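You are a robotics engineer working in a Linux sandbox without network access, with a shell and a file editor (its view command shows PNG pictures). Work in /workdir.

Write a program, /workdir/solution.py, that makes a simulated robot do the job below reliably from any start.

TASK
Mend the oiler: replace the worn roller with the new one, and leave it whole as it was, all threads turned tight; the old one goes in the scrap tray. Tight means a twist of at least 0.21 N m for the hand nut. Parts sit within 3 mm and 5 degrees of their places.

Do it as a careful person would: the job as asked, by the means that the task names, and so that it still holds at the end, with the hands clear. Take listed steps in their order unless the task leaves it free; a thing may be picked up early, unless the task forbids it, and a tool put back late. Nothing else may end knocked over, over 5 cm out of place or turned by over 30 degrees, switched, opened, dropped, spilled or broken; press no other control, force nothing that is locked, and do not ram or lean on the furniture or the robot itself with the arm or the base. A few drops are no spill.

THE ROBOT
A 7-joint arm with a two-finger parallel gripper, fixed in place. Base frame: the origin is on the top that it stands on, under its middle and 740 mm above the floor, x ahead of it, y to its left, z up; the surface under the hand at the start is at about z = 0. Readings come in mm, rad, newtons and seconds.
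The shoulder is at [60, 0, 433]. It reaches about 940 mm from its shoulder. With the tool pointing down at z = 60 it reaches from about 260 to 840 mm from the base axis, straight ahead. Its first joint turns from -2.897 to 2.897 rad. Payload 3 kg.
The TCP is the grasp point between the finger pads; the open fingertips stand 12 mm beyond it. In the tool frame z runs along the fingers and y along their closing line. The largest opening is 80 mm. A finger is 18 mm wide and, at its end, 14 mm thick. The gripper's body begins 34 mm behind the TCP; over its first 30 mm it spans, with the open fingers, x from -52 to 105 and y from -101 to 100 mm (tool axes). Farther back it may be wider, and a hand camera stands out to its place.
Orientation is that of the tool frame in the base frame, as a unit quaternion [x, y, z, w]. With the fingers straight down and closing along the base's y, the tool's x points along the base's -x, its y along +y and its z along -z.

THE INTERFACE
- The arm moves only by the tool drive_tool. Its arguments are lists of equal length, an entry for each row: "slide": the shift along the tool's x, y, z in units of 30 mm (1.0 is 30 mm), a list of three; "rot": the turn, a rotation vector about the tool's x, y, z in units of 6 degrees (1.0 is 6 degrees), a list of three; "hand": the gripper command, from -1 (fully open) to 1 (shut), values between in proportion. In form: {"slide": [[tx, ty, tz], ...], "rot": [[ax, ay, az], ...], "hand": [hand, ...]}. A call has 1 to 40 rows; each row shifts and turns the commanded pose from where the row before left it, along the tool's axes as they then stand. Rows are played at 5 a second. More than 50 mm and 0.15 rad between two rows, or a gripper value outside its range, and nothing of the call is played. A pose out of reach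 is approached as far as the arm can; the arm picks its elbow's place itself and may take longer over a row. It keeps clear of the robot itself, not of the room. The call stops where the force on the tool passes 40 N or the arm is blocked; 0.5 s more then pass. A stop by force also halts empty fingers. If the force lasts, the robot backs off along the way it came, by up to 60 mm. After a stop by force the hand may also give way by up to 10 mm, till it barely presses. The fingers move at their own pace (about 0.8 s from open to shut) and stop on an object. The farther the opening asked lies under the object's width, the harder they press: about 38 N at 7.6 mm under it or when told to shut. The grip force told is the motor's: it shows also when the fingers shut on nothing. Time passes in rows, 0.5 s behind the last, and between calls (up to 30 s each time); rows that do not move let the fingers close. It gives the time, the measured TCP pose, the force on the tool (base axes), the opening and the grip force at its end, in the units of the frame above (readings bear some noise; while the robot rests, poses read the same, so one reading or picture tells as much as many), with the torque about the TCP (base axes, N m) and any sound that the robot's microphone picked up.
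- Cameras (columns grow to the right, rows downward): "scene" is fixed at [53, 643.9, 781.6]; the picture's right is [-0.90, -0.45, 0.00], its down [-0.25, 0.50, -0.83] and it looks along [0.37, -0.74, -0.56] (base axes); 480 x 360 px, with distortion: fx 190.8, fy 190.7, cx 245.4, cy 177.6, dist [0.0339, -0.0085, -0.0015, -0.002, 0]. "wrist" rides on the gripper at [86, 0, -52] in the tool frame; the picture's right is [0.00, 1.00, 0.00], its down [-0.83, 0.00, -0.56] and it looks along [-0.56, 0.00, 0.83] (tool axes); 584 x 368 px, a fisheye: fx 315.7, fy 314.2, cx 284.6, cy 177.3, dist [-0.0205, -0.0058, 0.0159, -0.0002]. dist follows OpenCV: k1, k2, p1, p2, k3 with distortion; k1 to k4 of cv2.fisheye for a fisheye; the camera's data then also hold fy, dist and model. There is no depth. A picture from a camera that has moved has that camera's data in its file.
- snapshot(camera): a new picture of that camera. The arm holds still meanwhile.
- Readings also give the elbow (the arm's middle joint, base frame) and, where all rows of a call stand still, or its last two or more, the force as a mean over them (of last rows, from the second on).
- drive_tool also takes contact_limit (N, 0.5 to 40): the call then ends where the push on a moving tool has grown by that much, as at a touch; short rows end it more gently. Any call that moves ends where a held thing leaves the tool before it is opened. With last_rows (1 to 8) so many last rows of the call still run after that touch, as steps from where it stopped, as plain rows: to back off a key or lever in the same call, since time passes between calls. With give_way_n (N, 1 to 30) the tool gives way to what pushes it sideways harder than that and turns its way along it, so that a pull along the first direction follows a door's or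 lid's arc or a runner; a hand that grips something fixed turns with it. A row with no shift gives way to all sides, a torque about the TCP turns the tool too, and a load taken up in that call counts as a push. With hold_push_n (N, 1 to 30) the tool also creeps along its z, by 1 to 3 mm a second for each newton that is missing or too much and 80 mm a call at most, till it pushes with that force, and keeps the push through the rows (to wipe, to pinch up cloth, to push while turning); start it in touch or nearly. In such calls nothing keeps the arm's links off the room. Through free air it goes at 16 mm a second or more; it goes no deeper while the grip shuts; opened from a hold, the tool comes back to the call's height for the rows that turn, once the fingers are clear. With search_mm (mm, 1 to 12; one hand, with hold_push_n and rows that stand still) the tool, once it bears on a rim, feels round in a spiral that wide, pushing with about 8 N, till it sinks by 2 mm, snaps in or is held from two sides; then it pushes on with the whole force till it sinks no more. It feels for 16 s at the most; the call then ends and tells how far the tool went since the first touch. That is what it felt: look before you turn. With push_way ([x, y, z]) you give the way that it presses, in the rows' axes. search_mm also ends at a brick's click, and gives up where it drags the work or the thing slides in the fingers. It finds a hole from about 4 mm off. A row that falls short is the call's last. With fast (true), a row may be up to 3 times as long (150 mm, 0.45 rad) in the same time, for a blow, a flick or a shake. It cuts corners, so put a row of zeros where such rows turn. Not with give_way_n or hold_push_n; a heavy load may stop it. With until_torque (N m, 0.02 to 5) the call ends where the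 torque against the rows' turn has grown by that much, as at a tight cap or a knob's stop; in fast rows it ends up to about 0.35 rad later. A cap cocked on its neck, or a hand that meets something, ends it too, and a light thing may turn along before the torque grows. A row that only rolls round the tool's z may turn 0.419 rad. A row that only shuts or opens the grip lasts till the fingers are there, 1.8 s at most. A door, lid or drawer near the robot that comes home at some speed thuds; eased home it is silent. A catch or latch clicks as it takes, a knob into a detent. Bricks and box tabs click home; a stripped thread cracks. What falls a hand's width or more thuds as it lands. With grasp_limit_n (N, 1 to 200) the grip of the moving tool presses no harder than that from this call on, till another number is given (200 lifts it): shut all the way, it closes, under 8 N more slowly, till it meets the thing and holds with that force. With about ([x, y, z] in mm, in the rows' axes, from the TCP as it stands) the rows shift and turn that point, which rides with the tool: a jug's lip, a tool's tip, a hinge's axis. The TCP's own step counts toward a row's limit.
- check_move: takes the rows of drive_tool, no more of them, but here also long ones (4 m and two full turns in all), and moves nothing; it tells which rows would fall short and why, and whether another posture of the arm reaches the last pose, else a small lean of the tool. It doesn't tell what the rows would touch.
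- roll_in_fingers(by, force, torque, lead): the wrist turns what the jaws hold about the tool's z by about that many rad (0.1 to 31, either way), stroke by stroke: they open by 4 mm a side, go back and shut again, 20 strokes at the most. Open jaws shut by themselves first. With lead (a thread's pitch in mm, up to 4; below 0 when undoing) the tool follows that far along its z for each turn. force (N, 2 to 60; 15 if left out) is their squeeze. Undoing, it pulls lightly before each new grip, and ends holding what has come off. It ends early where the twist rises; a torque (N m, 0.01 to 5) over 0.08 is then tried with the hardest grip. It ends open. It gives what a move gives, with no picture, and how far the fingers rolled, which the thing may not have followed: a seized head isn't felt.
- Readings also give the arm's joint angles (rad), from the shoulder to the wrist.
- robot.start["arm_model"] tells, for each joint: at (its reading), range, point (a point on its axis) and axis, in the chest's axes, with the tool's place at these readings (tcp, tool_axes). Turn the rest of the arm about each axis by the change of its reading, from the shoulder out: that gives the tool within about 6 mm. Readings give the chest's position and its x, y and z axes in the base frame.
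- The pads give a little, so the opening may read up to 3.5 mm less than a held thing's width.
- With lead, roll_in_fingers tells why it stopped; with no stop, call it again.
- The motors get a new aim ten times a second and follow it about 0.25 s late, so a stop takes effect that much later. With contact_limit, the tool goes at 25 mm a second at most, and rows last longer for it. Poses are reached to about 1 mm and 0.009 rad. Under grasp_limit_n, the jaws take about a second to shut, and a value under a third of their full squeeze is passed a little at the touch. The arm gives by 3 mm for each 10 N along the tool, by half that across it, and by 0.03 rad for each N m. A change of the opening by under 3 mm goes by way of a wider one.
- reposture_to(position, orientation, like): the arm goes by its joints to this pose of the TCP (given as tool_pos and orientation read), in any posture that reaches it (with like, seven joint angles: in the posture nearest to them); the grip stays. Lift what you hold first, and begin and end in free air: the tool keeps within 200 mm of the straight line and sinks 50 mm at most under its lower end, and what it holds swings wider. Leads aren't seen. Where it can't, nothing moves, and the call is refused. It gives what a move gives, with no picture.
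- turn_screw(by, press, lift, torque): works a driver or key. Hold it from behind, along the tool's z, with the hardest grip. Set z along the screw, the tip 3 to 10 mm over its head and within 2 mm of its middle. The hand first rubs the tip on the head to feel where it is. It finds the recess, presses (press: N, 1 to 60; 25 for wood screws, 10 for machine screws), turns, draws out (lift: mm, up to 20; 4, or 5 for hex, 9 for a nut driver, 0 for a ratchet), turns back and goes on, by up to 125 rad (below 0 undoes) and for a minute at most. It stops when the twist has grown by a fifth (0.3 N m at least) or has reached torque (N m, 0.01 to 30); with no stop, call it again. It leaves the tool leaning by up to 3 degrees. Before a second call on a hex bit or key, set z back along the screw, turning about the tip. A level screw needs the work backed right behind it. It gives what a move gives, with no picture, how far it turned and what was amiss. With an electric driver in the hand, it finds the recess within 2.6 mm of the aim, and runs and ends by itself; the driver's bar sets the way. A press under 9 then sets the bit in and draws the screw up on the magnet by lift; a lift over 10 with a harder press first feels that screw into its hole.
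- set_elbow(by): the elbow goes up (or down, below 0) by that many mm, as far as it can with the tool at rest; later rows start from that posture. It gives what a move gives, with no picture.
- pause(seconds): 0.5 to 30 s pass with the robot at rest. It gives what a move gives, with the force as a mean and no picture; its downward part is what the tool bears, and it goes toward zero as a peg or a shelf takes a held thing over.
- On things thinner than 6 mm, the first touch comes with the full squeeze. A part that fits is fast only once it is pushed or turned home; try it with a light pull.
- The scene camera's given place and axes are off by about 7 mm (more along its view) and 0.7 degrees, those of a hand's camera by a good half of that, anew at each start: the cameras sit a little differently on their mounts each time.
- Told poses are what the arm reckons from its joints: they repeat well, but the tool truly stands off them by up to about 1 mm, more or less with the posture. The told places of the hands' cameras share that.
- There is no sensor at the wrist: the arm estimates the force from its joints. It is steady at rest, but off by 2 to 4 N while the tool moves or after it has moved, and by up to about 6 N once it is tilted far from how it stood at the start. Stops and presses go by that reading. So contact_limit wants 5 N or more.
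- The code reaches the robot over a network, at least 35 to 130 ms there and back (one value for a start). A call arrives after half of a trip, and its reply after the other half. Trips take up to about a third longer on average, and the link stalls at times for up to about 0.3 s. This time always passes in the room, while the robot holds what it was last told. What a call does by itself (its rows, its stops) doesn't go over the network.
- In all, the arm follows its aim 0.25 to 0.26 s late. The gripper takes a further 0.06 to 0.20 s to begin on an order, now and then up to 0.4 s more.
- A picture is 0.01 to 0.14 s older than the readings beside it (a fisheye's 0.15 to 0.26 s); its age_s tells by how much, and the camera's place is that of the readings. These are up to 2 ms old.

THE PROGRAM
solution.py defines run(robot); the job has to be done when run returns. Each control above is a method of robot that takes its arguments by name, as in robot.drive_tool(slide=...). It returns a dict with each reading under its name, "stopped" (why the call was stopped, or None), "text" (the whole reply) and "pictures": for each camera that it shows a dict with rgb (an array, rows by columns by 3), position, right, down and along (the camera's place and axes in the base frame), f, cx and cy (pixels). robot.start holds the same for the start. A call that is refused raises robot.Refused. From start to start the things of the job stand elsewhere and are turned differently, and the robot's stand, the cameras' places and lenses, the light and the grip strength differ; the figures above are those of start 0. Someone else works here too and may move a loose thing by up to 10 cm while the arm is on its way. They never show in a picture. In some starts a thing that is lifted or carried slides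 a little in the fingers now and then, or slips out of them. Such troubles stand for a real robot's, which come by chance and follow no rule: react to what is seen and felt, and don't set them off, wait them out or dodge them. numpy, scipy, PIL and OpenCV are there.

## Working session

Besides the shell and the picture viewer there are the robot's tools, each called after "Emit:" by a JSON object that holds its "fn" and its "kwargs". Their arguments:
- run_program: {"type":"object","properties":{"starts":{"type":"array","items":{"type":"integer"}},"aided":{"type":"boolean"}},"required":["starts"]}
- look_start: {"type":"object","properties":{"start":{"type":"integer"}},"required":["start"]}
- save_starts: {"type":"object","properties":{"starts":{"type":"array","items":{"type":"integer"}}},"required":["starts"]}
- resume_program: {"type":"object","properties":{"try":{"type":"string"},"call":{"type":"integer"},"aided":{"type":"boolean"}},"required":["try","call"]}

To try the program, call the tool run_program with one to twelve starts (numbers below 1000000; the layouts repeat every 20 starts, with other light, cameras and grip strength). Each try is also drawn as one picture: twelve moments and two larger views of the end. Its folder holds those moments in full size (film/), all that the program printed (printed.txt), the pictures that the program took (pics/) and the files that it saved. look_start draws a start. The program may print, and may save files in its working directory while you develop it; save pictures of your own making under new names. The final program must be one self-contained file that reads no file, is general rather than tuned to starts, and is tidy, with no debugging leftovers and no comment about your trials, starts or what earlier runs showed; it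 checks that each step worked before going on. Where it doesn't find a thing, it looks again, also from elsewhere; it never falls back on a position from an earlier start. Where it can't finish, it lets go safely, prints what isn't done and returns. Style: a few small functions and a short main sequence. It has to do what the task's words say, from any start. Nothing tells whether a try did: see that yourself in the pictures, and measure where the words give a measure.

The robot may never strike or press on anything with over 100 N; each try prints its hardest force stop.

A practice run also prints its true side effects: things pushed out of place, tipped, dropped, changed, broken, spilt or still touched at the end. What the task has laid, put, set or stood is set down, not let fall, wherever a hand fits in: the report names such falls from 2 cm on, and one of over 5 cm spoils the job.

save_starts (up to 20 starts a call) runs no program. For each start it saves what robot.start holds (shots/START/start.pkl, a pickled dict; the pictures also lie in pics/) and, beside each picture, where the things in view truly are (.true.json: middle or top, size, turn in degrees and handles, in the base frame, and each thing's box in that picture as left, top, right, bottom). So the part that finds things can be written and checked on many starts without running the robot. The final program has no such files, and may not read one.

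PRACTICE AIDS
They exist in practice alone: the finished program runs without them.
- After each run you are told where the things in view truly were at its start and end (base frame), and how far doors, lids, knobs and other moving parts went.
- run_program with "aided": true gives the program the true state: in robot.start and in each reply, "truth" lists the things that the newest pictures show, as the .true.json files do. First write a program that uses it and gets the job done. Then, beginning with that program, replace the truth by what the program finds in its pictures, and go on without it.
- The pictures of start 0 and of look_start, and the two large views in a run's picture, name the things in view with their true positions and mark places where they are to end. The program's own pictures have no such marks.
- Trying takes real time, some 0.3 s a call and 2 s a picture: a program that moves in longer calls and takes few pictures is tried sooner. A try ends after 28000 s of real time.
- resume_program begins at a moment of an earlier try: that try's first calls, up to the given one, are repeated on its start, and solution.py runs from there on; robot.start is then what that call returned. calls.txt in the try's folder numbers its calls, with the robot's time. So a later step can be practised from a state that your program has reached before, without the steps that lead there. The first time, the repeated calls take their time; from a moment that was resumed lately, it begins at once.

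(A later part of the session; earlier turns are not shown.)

```bash
cd /workdir && ls && ls src dev runs && cat src/a_base.py src/b_view.py
```

```text
dev
m2.py
pics
runs
shots
solution.py
src
start0
tab.py
dev:
cam.py
debug.py
e1.py
e2.py
e3.py
e4.py
e5.py
e6.py
e7.py
e8.py
e9.py
fit0.py
fix7.pkl
lib0.py
lib1.py
lib2.py
show.py
t1.py
t2.py
t3.py
t4.py
t5.py
t6.py
t7.py
v.py

runs:
002_start1
003_start7
004_start7
005_start7
006_start7
007_start7
008_start7
009_start7
010_start7

src:
a_base.py
b_view.py
c_arm.py
d_site.py
"""Mend the strip oiler: swap its worn roller for the new one and build it up again.

Lengths are in mm and angles in degrees, unless a name says otherwise. A pose is a 4 x 4 matrix.
"""
from collections import namedtuple
from functools import cached_property
from itertools import combinations, product

import cv2
import numpy as np
from numpy.linalg import inv, norm
from scipy.optimize import least_squares
from scipy.spatial.transform import Rotation


class Mishap(Exception):
    """A step did not work."""


# ---------------------------------------------------------------- geometry

def pose(x=0, y=0, z=0, yaw=0, pitch=0, roll=0):
    T = np.eye(4)
    T[:3, :3] = Rotation.from_euler("ZYX", [yaw, pitch, roll], degrees=True).as_matrix()
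    T[:3, 3] = x, y, z
    return T


def nudge(step):
    """The pose (or poses) for a shift and a rotation vector, six numbers in all."""
    T = np.tile(np.eye(4), step.shape[:-1] + (1, 1))
    T[..., :3, :3] = Rotation.from_rotvec(np.radians(step[..., 3:])).as_matrix()
    T[..., :3, 3] = step[..., :3]
    return T


def step_between(A, B):
    """The shift and rotation vector that lead from pose A to pose B, in the axes of A."""
    D = inv(A) @ B
    return np.r_[D[:3, 3], np.degrees(Rotation.from_matrix(D[:3, :3]).as_rotvec())]


def raised(T, height):
    return pose(z=height) @ T


def apply(T, points):
    return points @ T[..., :3, :3].swapaxes(-1, -2) + T[..., None, :3, 3]


def bearing(vector):
    return np.degrees(np.arctan2(vector[1], vector[0]))


def hand_pose(x=0, y=0, z=0, heading=0, lean=0, roll=0):
    """Fingers down, the camera behind them as seen along the heading; a lean lifts the camera."""
    return pose(x, y, z, heading) @ pose(roll=roll) @ pose(pitch=180 + lean)


# ---------------------------------------------------------------- shapes

AXES = np.eye(3)
Solid = namedtuple("Solid", "centre half axis")


def box(xs, ys, zs, axis=None):
    """A box; with an axis, the cylinder that fills it. One number stands for a centred width."""
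    spans = np.array([(-s / 2, s / 2) if np.isscalar(s) else sorted(s) for s in (xs, ys, zs)])
    return Solid(spans.mean(1), np.diff(spans)[:, 0] / 2, axis)


def shifted(shape, by):
    return [solid._replace(centre=solid.centre + by) for solid in shape]


def cloud(shape, spacing):
    """Points that fill a shape."""
    points = []
    for centre, half, axis in shape:
        ticks = [np.linspace(-1, 1, int(np.ceil(2 * h / spacing)) + 1) for h in half]
        unit = np.stack(np.meshgrid(*ticks), -1).reshape(-1, 3)
        if axis is not None:
            across = np.arange(3) != axis
            unit[:, across] /= np.maximum(1, norm(unit[:, across], axis=1, keepdims=True))
        points.append(centre + unit * half)
    return np.vstack(points)


def contour(solid, eye, spacing):
    """Points on a solid's edges and on its outline as seen from the eye, with their tangents."""
    centre, half, k = solid

    def line(middle, k):
        ticks = np.linspace(-1, 1, max(3, int(2 * half[k] / spacing)) + 2)[1:-1, None]
        return np.c_[middle + ticks * half[k] * AXES[k], np.tile(AXES[k], (len(ticks), 1))]

    def spoke(angle):
        return np.outer(np.cos(angle), AXES[k - 2]) + np.outer(np.sin(angle), AXES[k - 1])

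    if k is None:
        return np.vstack([line(centre + half * (a * AXES[k - 1] + b * AXES[k - 2]), k)
                          for k, a, b in product(range(3), (-1, 1), (-1, 1))])
    radius, to_eye = half[k - 1], (eye - centre)[[k - 2, k - 1]]
    angles = np.linspace(0, 2 * np.pi, max(16, int(7 * radius / spacing)), endpoint=False)
    pieces = [np.c_[centre + end * half * AXES[k] + radius * spoke(angles), spoke(angles + np.pi / 2)]
              for end in (-1, 1)]
    if norm(to_eye) > radius:
        sides = np.radians(bearing(to_eye)) + np.arccos(radius / norm(to_eye)) * np.array([-1, 1])
        pieces += [line(middle, k) for middle in centre + radius * spoke(sides)]
    return np.vstack(pieces)


def hidden(points, eye, solid):
    """Which points the solid hides from the eye."""
    centre, half, k = solid
    normals, depths = np.vstack([AXES, -AXES]), np.r_[half, half]
    if k is not None:
        angles = np.arange(32) * np.pi / 16
        facets = np.outer(np.cos(angles), AXES[k - 2]) + np.outer(np.sin(angles), AXES[k - 1])
        normals, depths = np.vstack([normals, facets]), np.r_[depths, np.full(32, half[k - 1])]
    rate = (eye - points) @ normals.T
    crossing = (depths - 0.25 - (points - centre) @ normals.T) / np.where(rate == 0, 1e-9, rate)
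    return np.where(rate < 0, crossing, 0).max(1) < np.where(rate >= 0, crossing, 1).min(1)


def outline(shape, in_camera):
    """The edge points of a shape that the camera sees, and their tangents."""
    eye = inv(in_camera)[:3, 3]
    edges = np.vstack([contour(solid, eye, max(1, norm(eye - solid.centre) / 70)) for solid in shape])
    for solid in shape:
        edges = edges[~hidden(edges[:, :3], eye, solid)]
    return edges[:, :3], edges[:, 3:]


SIDES = (-1, 1)
FRAME = ([box(236, 84, (0, 9.5))]
         + [box((70.5 * s, 90 * s), 51.2, (9.5, 102)) for s in SIDES]
         + [box((56 * s, 70.5 * s), (15 * t, 25.6 * t), (9.5, 102)) for s in SIDES for t in SIDES]
         + [box((76.6 * s, 83.4 * s), 6.8, (102, 126), 2) for s in SIDES])
ROLLER = [box(103.5, 39.8, 39.8, 0)] + [box((56.9 * s, 69.7 * s), 25.8, 42) for s in SIDES]
BAR = ([box(184, 44, (-35, -23)), box(29.5, 29.5, (-12, 11), 2), box(31.7, 31.7, (11, 13), 2)]
       + [box((76 * s, 84 * s), 8, (-23.02, -23), 2) for s in SIDES])
NUT = [box(27, 27, 9, 2), box(16, 16, (-10.5, -4.5), 2), box(8.4, 8.4, (4.48, 4.5), 2)]
TRAY = ([box(190, 120, (0, 4))] + [box(190, (57 * s, 60 * s), (4, 35)) for s in SIDES]
        + [box((92 * s, 95 * s), 120, (4, 35)) for s in SIDES])
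PALM = [box(44, 202, (-34, -50)), box(64, 206, (-50, -105)), box((-53, 0), 44, (-43, -80)),
        box((74, 110), 38, (-45, -80)), box((25, 90), 30, (-65, -95))]
WRIST = [box(130, 130, (-105, -330), 2)]


def fingers(gap):
    return [box(width, (s * (gap / 2 + inner), s * (gap / 2 + outer)), span) for s in SIDES
            for width, inner, outer, span in ((21, -1, 16, (-10, 13)), (24, 4, 29, (-45, -8)))]


# ---------------------------------------------------------------- seeing

class View:
    """One picture of the hand camera. Colours are judged against that of the bench."""

    def __init__(self, picture, gap, tool):
        self.lens, self.gap, self.tool = picture, gap, tool
        self.told = pose(*picture["position"])
        axes = np.array([picture[name] for name in ("right", "down", "along")]).T
        self.told[:3, :3] = Rotation.from_matrix(axes).as_matrix()
        self.smooth = cv2.GaussianBlur(picture["rgb"].astype(np.float32), (0, 0), 0.9)
        self.tone = np.log(self.smooth + 45)
        self.mount(np.eye(4))

    def mount(self, correction):
        """Take the camera to sit off its told place by this much."""
        self.camera = self.told @ correction
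        self.blind = self.silhouette(fingers(self.gap), self.tool, 3)

    def pixels(self, points):
        """Where points, given in the camera's axes, lie in the picture."""
        lens = self.lens
        off_axis = np.hypot(points[..., 0], points[..., 1]) + 1e-9
        angle = np.minimum(np.arctan2(off_axis, points[..., 2]), 1.4)
        scale = angle * np.polyval([*lens["dist"][::-1], 1], angle ** 2) / off_axis
        return points[..., :2] * scale[..., None] * [lens["f"], lens["fy"]] + [lens["cx"], lens["cy"]]

    def on_level(self, pixels, height):
        """Where the rays through these pixels meet a level plane."""
        lens = self.lens
        matrix = np.array([[lens["f"], 0, lens["cx"]], [0, lens["fy"], lens["cy"]], [0, 0, 1]])
        flat = cv2.fisheye.undistortPoints(pixels.reshape(-1, 1, 2).astype(float), matrix, np.array(lens["dist"]))
        rays = np.c_[flat[:, 0], np.ones(len(flat))] @ self.camera[:3, :3].T
        drop = (height - self.camera[2, 3]) / np.minimum(rays[:, 2:], -1e-3)
        return self.camera[:2, 3] + rays[:, :2] * drop

    def lookup(self, image, pixels, *layer):
        """The image's values at these pixels, and which of the pixels are in plain sight."""
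        exact = np.rint(pixels).astype(int)
        inside = np.clip(exact, 2, np.array(image.shape[1::-1]) - 3)
        index = inside[..., 1], inside[..., 0]
        return image[index + layer], (exact == inside).all(-1) & ~self.blind[index]

    def silhouette(self, shape, place, margin):
        mask = np.zeros(self.tone.shape[:2], np.uint8)
        for solid in shape:
            pixels = self.pixels(apply(inv(self.camera) @ place, cloud([solid], solid.half.max() / 2)))
            cv2.fillConvexPoly(mask, cv2.convexHull(np.rint(pixels).astype(np.int32)), 1)
        return cv2.dilate(mask, np.ones((2 * margin + 1,) * 2, np.uint8)) > 0

    @cached_property
    def colours(self):
        red, green, blue = np.log(cv2.GaussianBlur(self.smooth, (0, 0), 0.8) + 4).transpose(2, 0, 1)
        warm, yellow = red - green, green - blue
        woody = (warm > 0.11) & (warm < 0.4) & (yellow > 0.22) & (yellow < 0.6)
        warm, yellow, light = (tone - np.median(np.r_[tone[woody], usual])
                               for tone, usual in ((warm, 0.2), (yellow, 0.35), (green, 4.8)))
        bleached = (warm < -0.07) & (warm > -0.36) & (yellow > -0.6)
        return {"wood": (warm > -0.07) & (warm < 0.13) & (yellow > -0.12) & (yellow < 0.2) & (light > -0.9),
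                "red": (warm > 0.25) & (yellow < 0.2), "blue": yellow < -0.65,
                "cream": bleached & (light > -0.25), "metal": (bleached & (light > -0.8)) | (yellow > 0.25),
                "brown": (light < -0.6) & (warm > -0.15) & (warm < 0.2) & (yellow > -0.3) & (yellow < 0.2)}

    def patches(self, colour, height):
        """Each patch of a colour, taken to lie at this height: its pose, length, width and share of bench around."""
        mask = cv2.morphologyEx(np.uint8(self.colours[colour] & ~self.blind), cv2.MORPH_OPEN, np.ones((3, 3)))
        for rim in cv2.findContours(mask, cv2.RETR_EXTERNAL, cv2.CHAIN_APPROX_NONE)[0]:
            if len(rim) > 14:
                rim = rim[:, 0]
                (x, y), sides, yaw = cv2.minAreaRect(np.float32(self.on_level(rim, height)))
                outward = rim - rim.mean(0)
                wood, seen = self.lookup(self.colours["wood"], rim + 8 * outward / norm(outward, axis=1)[:, None])
                yield (pose(x, y, height, yaw + 90 * (sides[1] > sides[0])), max(sides), min(sides),
                       (wood & seen).sum() / (seen.sum() + 1))

    def project_edges(self, in_camera, points, tangents):
        pixels = self.pixels(apply(in_camera, points))
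        normals = (self.pixels(apply(in_camera, points + 0.1 * tangents)) - pixels)[..., ::-1] * [1, -1]
        return pixels, normals / (norm(normals, axis=-1, keepdims=True) + 1e-9)

    @cached_property
    def edge_distance(self):
        """For each pixel and each of eight directions, how far off the nearest such edge is."""
        tone = cv2.GaussianBlur(self.tone - 0.6 * self.tone.mean(2, keepdims=True), (0, 0), 0.9)
        dx, dy = (cv2.Sobel(tone, cv2.CV_32F, *order) / 8 for order in ((1, 0), (0, 1)))
        angle = np.arctan2(2 * (dx * dy).sum(2), (dx * dx - dy * dy).sum(2)) / 2
        strength = 1e4 * np.sqrt((dx * dx + dy * dy).sum(2))
        edges = cv2.Canny(*((strength * f(angle)).astype(np.int16) for f in (np.cos, np.sin)),
                          110, 180, L2gradient=True) > 0
        return np.dstack([cv2.distanceTransform(
            np.uint8(~(edges & (np.cos(2 * (angle - k * np.pi / 8)) > 0.75))), cv2.DIST_L2, 3) for k in range(8)])

    def support(self, in_camera, points, tangents, tolerance):
        """The share of an outline that lies on edges of the picture, for one pose or many."""
        pixels, normals = self.project_edges(in_camera, points, tangents)
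        direction = np.rint(np.arctan2(normals[..., 1], normals[..., 0]) * 8 / np.pi).astype(int) % 8
        distance, seen = self.lookup(self.edge_distance, pixels, direction)
        hits = np.exp(-0.5 * (distance / tolerance) ** 2) * seen
        return hits.sum(-1) / (seen.sum(-1) + 0.1 * (~seen).sum(-1))

    def match_edges(self, in_camera, shape, reach):
        """For the shape's edge points: the picture's nearest edge, its normal, and a weight."""
        points, tangents = outline(shape, in_camera)
        pixels, normals = self.project_edges(in_camera, points, tangents)
        seen = self.lookup(self.blind, pixels)[1]
        points, pixels, normals = points[seen], pixels[seen], normals[seen]
        if not seen.any():
            return points, pixels, normals, np.zeros(0)
        offsets = np.arange(-reach - 1.5, reach + 1.6, 0.5)
        scan = pixels[:, None] + offsets[:, None] * normals[:, None]
        beside = normals[:, None, ::-1] * [1, -1]
        tone = sum(cv2.remap(self.tone, np.float32(scan + k * beside), None, cv2.INTER_LINEAR,
                             borderMode=cv2.BORDER_REPLICATE) for k in (-1.5, 0, 1.5)) / 3
        change = tone[:, 2:] - tone[:, :-2]
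        change = norm(change - 0.6 * change.mean(2, keepdims=True), axis=2)
        before, here, after, offsets = change[:, :-2], change[:, 1:-1], change[:, 2:], offsets[2:-2]
        peaks = here * (here >= before) * (here >= after)
        best = (np.minimum(peaks, 0.12) * np.exp(-(offsets / reach) ** 2)).argmax(1)
        index = np.arange(len(points)), best
        finer = (before - after)[index] / np.minimum((before - 2 * here + after)[index], -1e-9)
        found = pixels + (offsets[best] + 0.25 * np.clip(finer, -1, 1))[:, None] * normals
        return points, found, normals, np.clip((peaks[index] - 0.014) / 0.04, 0, 1)


def align(views, shape, in_camera, spread, reaches):
    """The numbers, each likely within its spread, for which in_camera(view, numbers) fits the edges."""
    numbers = np.zeros(len(spread))
    for reach in reaches:
        matches = [view.match_edges(in_camera(view, numbers * spread), shape, reach) for view in views]

        def misfit(numbers):
            gaps = np.concatenate([
                weights * ((view.pixels(apply(in_camera(view, numbers * spread), points)) - found) * normals).sum(1)
                for view, (points, found, normals, weights) in zip(views, matches)])
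            return np.r_[np.sign(gaps) * np.sqrt(np.log1p((4 * gaps / reach) ** 2)) * reach / 6, numbers]

        numbers = least_squares(misfit, numbers, max_nfev=12).x
    return numbers * spread


def locate(view, shape, guess, spread):
    """The pose near the guess that best fits the picture, and the share of its outline that is found."""
    spread, random = np.array(spread, float), np.random.default_rng(0)
    start = inv(view.camera) @ guess
    points, tangents = outline(shape, start)
    sparse = slice(None, None, len(points) // 250 + 1)
    blur = 150 * spread[:3].max() / norm(start[:3, 3])
    best = np.zeros((1, 6))
    for scale in (1, 0.5, 0.25, 0.12, 0.06):
        trials = np.r_[best, random.choice(best, 900) + scale * random.normal(size=(900, 6))]
        scores = view.support(start @ nudge(trials * spread), points[sparse], tangents[sparse], max(1.5, blur * scale))
        best = trials[np.argsort(0.004 * (trials ** 2).sum(1) - scores)[:25]]
    start = start @ nudge(best[0] * spread)
    found = start @ nudge(align([view], shape, lambda _, step: start @ nudge(step), spread, (5, 3, 2, 2)))
    return view.camera @ found, view.support(found, *outline(shape, found), 2)
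```

```bash
cd /workdir && cat src/c_arm.py src/d_site.py
```

```text
# ---------------------------------------------------------------- moving

SHOULDER = np.array([60, 0, 0])
PITCH = 1.25
STROKE, STROKE_ROWS = 252, 11


def polar(T):
    """Radius, azimuth, height and wrist twist of a hand pose, and what is left of its turn."""
    x, y, z = T[:3, 3] - SHOULDER
    azimuth, heading = bearing((x, y)), bearing(T[:3, 1]) - 90
    twist = (azimuth - heading + 225) % 360 - 225
    return np.array([np.hypot(x, y), azimuth, z, twist]), pose(yaw=-heading) @ pose(*-T[:3, 3]) @ T


def path(A, B, step, turn=8):
    """Poses from A to B that go round the robot and keep the wrist within its range."""
    (a, tilt_a), (b, tilt_b) = polar(A), polar(B)
    change, tilt = b - a, step_between(tilt_a, tilt_b)
    length = norm([change[0], np.radians(change[1]) * max(a[0], b[0]), change[2]])
    count = int(np.ceil(max(1, length / step, (abs(change[1] - change[3]) + norm(tilt)) / turn)))
    poses = []
    for share in np.linspace(0, 1, count + 1)[1:]:
        radius, azimuth, z, twist = a + share * change
        poses.append(pose(*SHOULDER, azimuth) @ pose(radius, 0, z, -twist) @ tilt_a @ nudge(share * tilt))
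    return poses


class Arm:
    """The arm and gripper: aim is the commanded pose, tool the measured one."""

    def __init__(self, robot):
        self.robot, self.opening = robot, 80
        self.note(robot.start)
        self.aim = self.tool

    def note(self, reply):
        self.reply, self.gap = reply, reply["finger_gap"]
        self.tool = pose(*reply["tool_pos"])
        self.tool[:3, :3] = Rotation.from_quat(reply["orientation"]).as_matrix()

    def rows(self, poses):
        steps = np.array([step_between(A, B) for A, B in zip([self.aim] + poses, poses)]).round(5)
        return {"slide": (steps[:, :3] / 30).tolist(), "rot": (steps[:, 3:] / 6).tolist(),
                "hand": [1 - self.opening / 40] * len(poses)}

    def play(self, poses, **options):
        """Go through the poses; tell whether the arm got to the last one."""
        for first in range(0, len(poses), 40):
            part = poses[first:first + 40]
            self.note(self.robot.drive_tool(**self.rows(part), **options))
            if self.reply["stopped"] or "out of reach" in self.reply["text"]:
                self.aim = self.tool
                return False
            self.aim = part[-1]
        return True

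    def go(self, *goals, step=45):
        poses = []
        for A, B in zip((self.aim,) + goals, goals):
            poses += path(A, B, step) + [B]
        if not self.play(poses[:-1]):
            raise Mishap("the arm was stopped on its way")

    def settle(self, goal):
        """Go the last bit slowly, and make up for what the arm still falls short by."""
        self.go(goal, step=5)
        for _ in range(2):
            error = goal[:3, 3] - self.tool[:3, 3]
            if norm(error[:2]) > 0.5:
                self.go(pose(*0.7 * np.clip(error[:2], -2, 2)) @ self.aim)

    def feel(self, rise, limit, step=5):
        """Go straight up or down, minding contact; tell whether the way was free."""
        return self.play(path(self.aim, raised(self.aim, rise), step), contact_limit=limit)

    def grip(self, opening):
        self.opening = opening
        self.play([self.aim])

    def spin(self, angle, lead=0):
        """Roll about the fingers, clockwise from above, advancing by a thread's lead."""
        count = int(np.ceil(abs(angle) / 23))
        poses = [self.aim @ pose(z=lead * share * angle / 360, yaw=share * angle)
                 for share in np.linspace(0, 1, count + 1)[1:]]
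        if not self.play(poses):
            raise Mishap("the wrist was stopped in a turn")

    def can_reach(self, goal):
        if not -205 < polar(goal)[0][3] < 115:
            return False
        above = raised(goal, max(0, 200 - goal[2, 3]))
        poses = path(self.aim, above, 200, 30) + path(above, goal, 100)
        return "would fall short" not in self.robot.check_move(**self.rows(poses))


# ---------------------------------------------------------------- the work place

Kind = namedtuple("Kind", "shape colour patch level rest width grips turns seat entry")
LEAN = 26
SPARE_GRIPS = [hand_pose(x, 0, 6 + abs(roll) / 5, 0, lean, roll)
               for roll in (0, 18, -18) for lean in (LEAN, 10, -10) for x in (0, -30, 30)]
FELT = Kind(ROLLER, "cream", (104, 40), 0, 21, 39.7, [hand_pose(-34, 0, 6.5, 0, LEAN)] + SPARE_GRIPS,
            (0, 180), pose(z=37), 86)
HAND_NUT = Kind(NUT, "red", (30, 27), 2, 10.5, 27.1, [hand_pose(z=3.5)], range(0, 360, 45), pose(80, 0, 124.5), 13)
KINDS = {
    "first nut": HAND_NUT._replace(seat=pose(-80, 0, 124.5)),
    "second nut": HAND_NUT,
    "oil bar": Kind(BAR, "metal", (184, 47), -26, 35, 29.8, [hand_pose(0, 0, 1, 0, LEAN), hand_pose(z=2)],
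                    (0, 180), pose(z=137), 25),
    "pressure roller": FELT._replace(colour="blue", grips=[hand_pose(-15, 0, 6.5, 0, LEAN)] + SPARE_GRIPS,
                                     seat=pose(z=79), entry=44),
    "worn roller": FELT._replace(colour="brown"),
    "new roller": FELT,
    "scrap tray": Kind(TRAY, "red", (190, 120), 30, 0, *[None] * 5),
}
CELL, CELLS = 5, 260
LEVELS = (280, 230, 180, 140, 110, 85, 65, 50, 38, 26, 14, 0)


class Site:
    """What is known of the oiler, the loose things and the room around them."""

    def __init__(self, robot):
        self.arm = Arm(robot)
        self.correction = np.eye(4)
        self.oiler, self.relief = None, None
        self.seated = ["worn roller", "pressure roller", "oil bar", "first nut", "second nut"]
        self.loose = {}
        self.held, self.in_hand = None, None

    def seat(self, name):
        return self.oiler @ KINDS[name].seat

    def assembly(self):
        return sum((shifted(KINDS[name].shape, KINDS[name].seat[:3, 3]) for name in self.seated), FRAME)

    def things(self):
        return [(self.assembly(), self.oiler)] + [(KINDS[name].shape, T) for name, T in self.loose.items()]

    # ---- pictures

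    def look(self):
        picture = self.arm.robot.snapshot(camera="wrist")["pictures"]["wrist"]
        view = View(picture, self.arm.gap, self.arm.tool)
        view.mount(self.correction)
        self.camera_in_tool = inv(view.tool) @ view.camera
        return view

    def viewpoint(self, point, heading, lean, distance):
        """The hand pose from which the camera looks straight at a point."""
        camera = hand_pose(heading=heading, lean=lean) @ self.camera_in_tool
        return hand_pose(*(point - camera[:3, 3] - distance * camera[:3, 2]), heading, lean)

    def look_at(self, point, distance, turn=0):
        heading = bearing(point - SHOULDER) + turn
        for lean, further in product((LEAN, 10, -5), (0, 100, 200)):
            goal = self.viewpoint(point, heading, lean, distance + further)
            if self.headroom(goal, self.hand_points()) > 15 and self.arm.can_reach(goal):
                self.travel(goal)
                break
        return self.look()

    def spot_oiler(self, view):
        """Two red nuts, as far apart as the studs, with the oiler's outline under them."""
        nuts = [T[:3, 3] for T, length, width, _ in view.patches("red", 127) if 17 < width and length < 42]
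        fits = [locate(view, self.assembly(), pose(*(a + b)[:2] / 2, yaw=bearing(a - b)), (5, 5, 5, 0.5, 0.5, 2))
                for a, b in combinations(nuts, 2) if abs(norm(a - b) - 160) < 14]
        T, support = max(fits, key=lambda fit: fit[1], default=(None, 0))
        return pose(*T[:2, 3], yaw=bearing(T[:, 0])) if support > 0.45 else None

    def spot(self, name, view):
        """Where the picture shows a loose thing, or None; of several, the nearest to its last place."""
        kind = KINDS[name]
        last = self.loose.get(name, self.oiler)[:2, 3]
        others = [T[:2, 3] for other, T in self.loose.items() if other != name and KINDS[other].shape is kind.shape]
        guesses = [raised(T, -kind.level) for T, *size, bench in view.patches(kind.colour, kind.rest + kind.level)
                   if np.allclose(size, kind.patch, rtol=0.2, atol=5) and bench > 0.3
                   and all(norm(T[:2, 3] - other) > 15 for other in others)]
        for guess in sorted(guesses, key=lambda T: norm(T[:2, 3] - last)):
            T, support = locate(view, kind.shape, guess, (4, 4, 0.5, 0.2, 0.2, 0.01 if kind.shape is NUT else 2))
            if support > 0.5:
                return T
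        return None

    def search(self, name):
        """Look for a loose thing where it last was, then in widening rounds."""
        last = self.loose.get(name, self.oiler)[:3, 3] * [1, 1, 0]
        ring = [last + 170 * pose(yaw=yaw)[:3, 0] for yaw in range(0, 360, 90)]
        for point, distance, turn in [(last, 260, 0), (last, 400, -80)] + [(point, 380, 0) for point in ring]:
            place = self.spot(name, self.look_at(point, distance, turn))
            if place is not None:
                self.loose[name] = place
                return
        raise Mishap(f"the {name} was not found")

    # ---- room

    def cell(self, points):
        index = np.rint((points[..., :2] - self.corner) / CELL).astype(int).clip(0, CELLS - 1)
        return index[..., 0], index[..., 1]

    def carve(self, views):
        """Map how high unknown things may stand: wherever the bench shows through, there is air."""
        self.corner = self.oiler[:2, 3] - CELL * CELLS / 2
        ground = self.corner + CELL * np.indices((CELLS, CELLS)).transpose(1, 2, 0)
        self.relief = np.full((CELLS, CELLS), LEVELS[0], np.float32)
        for view in views:
            clear = np.any([view.colours["wood"]] + [view.silhouette(*thing, 5) for thing in self.things()], 0)
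            clear = cv2.medianBlur(np.uint8(clear), 3) > 0
            for level in LEVELS:
                points = np.dstack([ground, np.full((CELLS, CELLS), level)])
                free, seen = view.lookup(clear, view.pixels(apply(inv(view.camera), points)))
                self.relief[free & seen] = np.minimum(self.relief[free & seen], level)

    def heights(self, margin, without=None):
        """The height of everything on the bench, widened by a margin."""
        heights = self.relief.copy()
        for shape, place in self.things():
            if place is not without:
                points = apply(place, cloud(shape, 4))
                np.maximum.at(heights, self.cell(points), points[:, 2])
        size = 2 * round(margin / CELL) + 1
        heights = cv2.dilate(heights, cv2.getStructuringElement(cv2.MORPH_ELLIPSE, (size, size)))
        return np.where(heights > 0, heights + 3, -10)

    def hand_points(self, gap=None):
        points = [cloud(PALM + fingers(gap or self.arm.opening), 12), cloud(WRIST, 30)]
        return np.vstack(points + ([apply(self.in_hand, cloud(KINDS[self.held].shape, 12))] if self.held else []))

    def headroom(self, tools, points, margin=10, without=None):
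        """How far the points, riding on each hand pose, stay above what is under them."""
        points = apply(np.array(tools), points)
        return (points[..., 2] - self.heights(margin, without)[self.cell(points)]).min(-1)

    def travel(self, goal):
        """Go up, across at a height that clears everything, and down to the goal."""
        start = self.arm.aim
        level = max(start[2, 3], goal[2, 3])
        start, above = (raised(T, level - T[2, 3]) for T in (start, goal))
        lift = max(0, 12 - self.headroom([start] + path(start, above, 20), self.hand_points(), 15).min())
        self.arm.go(raised(start, lift), raised(above, lift), goal)


# ---------------------------------------------------------------- the survey

def find_oiler(site):
    """Turn the camera about; failing that, try again from above the bench that was seen."""
    arm = site.arm
    spot = arm.tool[:3, 3]
    for _ in range(3):
        bench = [spot[:2]]
        for turn in (None, 0, 70, -70, -110, 150):
            if turn is not None:
                arm.go(hand_pose(*spot[:2], 430, bearing(spot - SHOULDER) + turn, 10))
            view = site.look()
            site.oiler = site.spot_oiler(view)
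            if site.oiler is not None:
                return
            bench += list(view.on_level(np.argwhere(view.colours["wood"])[::100, ::-1], 0))
        middle = np.median(bench, 0) - SHOULDER[:2]
        spot = SHOULDER + np.r_[middle * np.clip(norm(middle), 400, 550) / norm(middle), 0]
    raise Mishap("the oiler was not found")


def calibrate(site, views):
    """Fit the oiler's place and the camera's true seat on the hand to several pictures."""
    shape, spread = site.assembly(), np.array([3, 3, 6, 0.6, 0.6, 0.6, 10, 10, 0.7, 0.05, 0.05, 3])
    for view in views:
        view.mount(site.correction)
    numbers = align(views, shape, lambda view, x: inv(view.camera @ nudge(x[:6])) @ site.oiler @ nudge(x[6:]),
                    spread, (14, 10, 6, 4, 3, 2, 2))
    site.correction, site.oiler = site.correction @ nudge(numbers[:6]), site.oiler @ nudge(numbers[6:])
    for view in views:
        view.mount(site.correction)
    places = [inv(view.camera) @ site.oiler for view in views]
    if np.median([view.support(T, *outline(shape, T), 2) for view, T in zip(views, places)]) < 0.5:
        raise Mishap("the oiler's outline does not fit the pictures")


def survey(site):
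    """Find the oiler, the new roller and the tray, and map the free room."""
    find_oiler(site)
    top, radial = raised(site.oiler, 110)[:3, 3], bearing(site.oiler[:3, 3] - SHOULDER)
    site.arm.go(raised(site.arm.aim, 20))
    views = []
    for turn, lean, distance in ((-85, 25, 360), (0, 25, 360), (85, 25, 360), (170, 25, 360),
                                 (160, 5, 230), (70, 34, 190), (-10, 0, 220), (-80, 10, 210)):
        goal = site.viewpoint(top, radial + turn, lean, distance)
        if site.arm.can_reach(goal):
            site.arm.go(goal)
            views.append(site.look())
    calibrate(site, views)
    for name, view in product(("new roller", "scrap tray"), views):
        if name not in site.loose and (place := site.spot(name, view)) is not None:
            site.loose[name] = place
    site.carve(views)
    for name in {"new roller", "scrap tray"} - set(site.loose):
        site.search(name)
```

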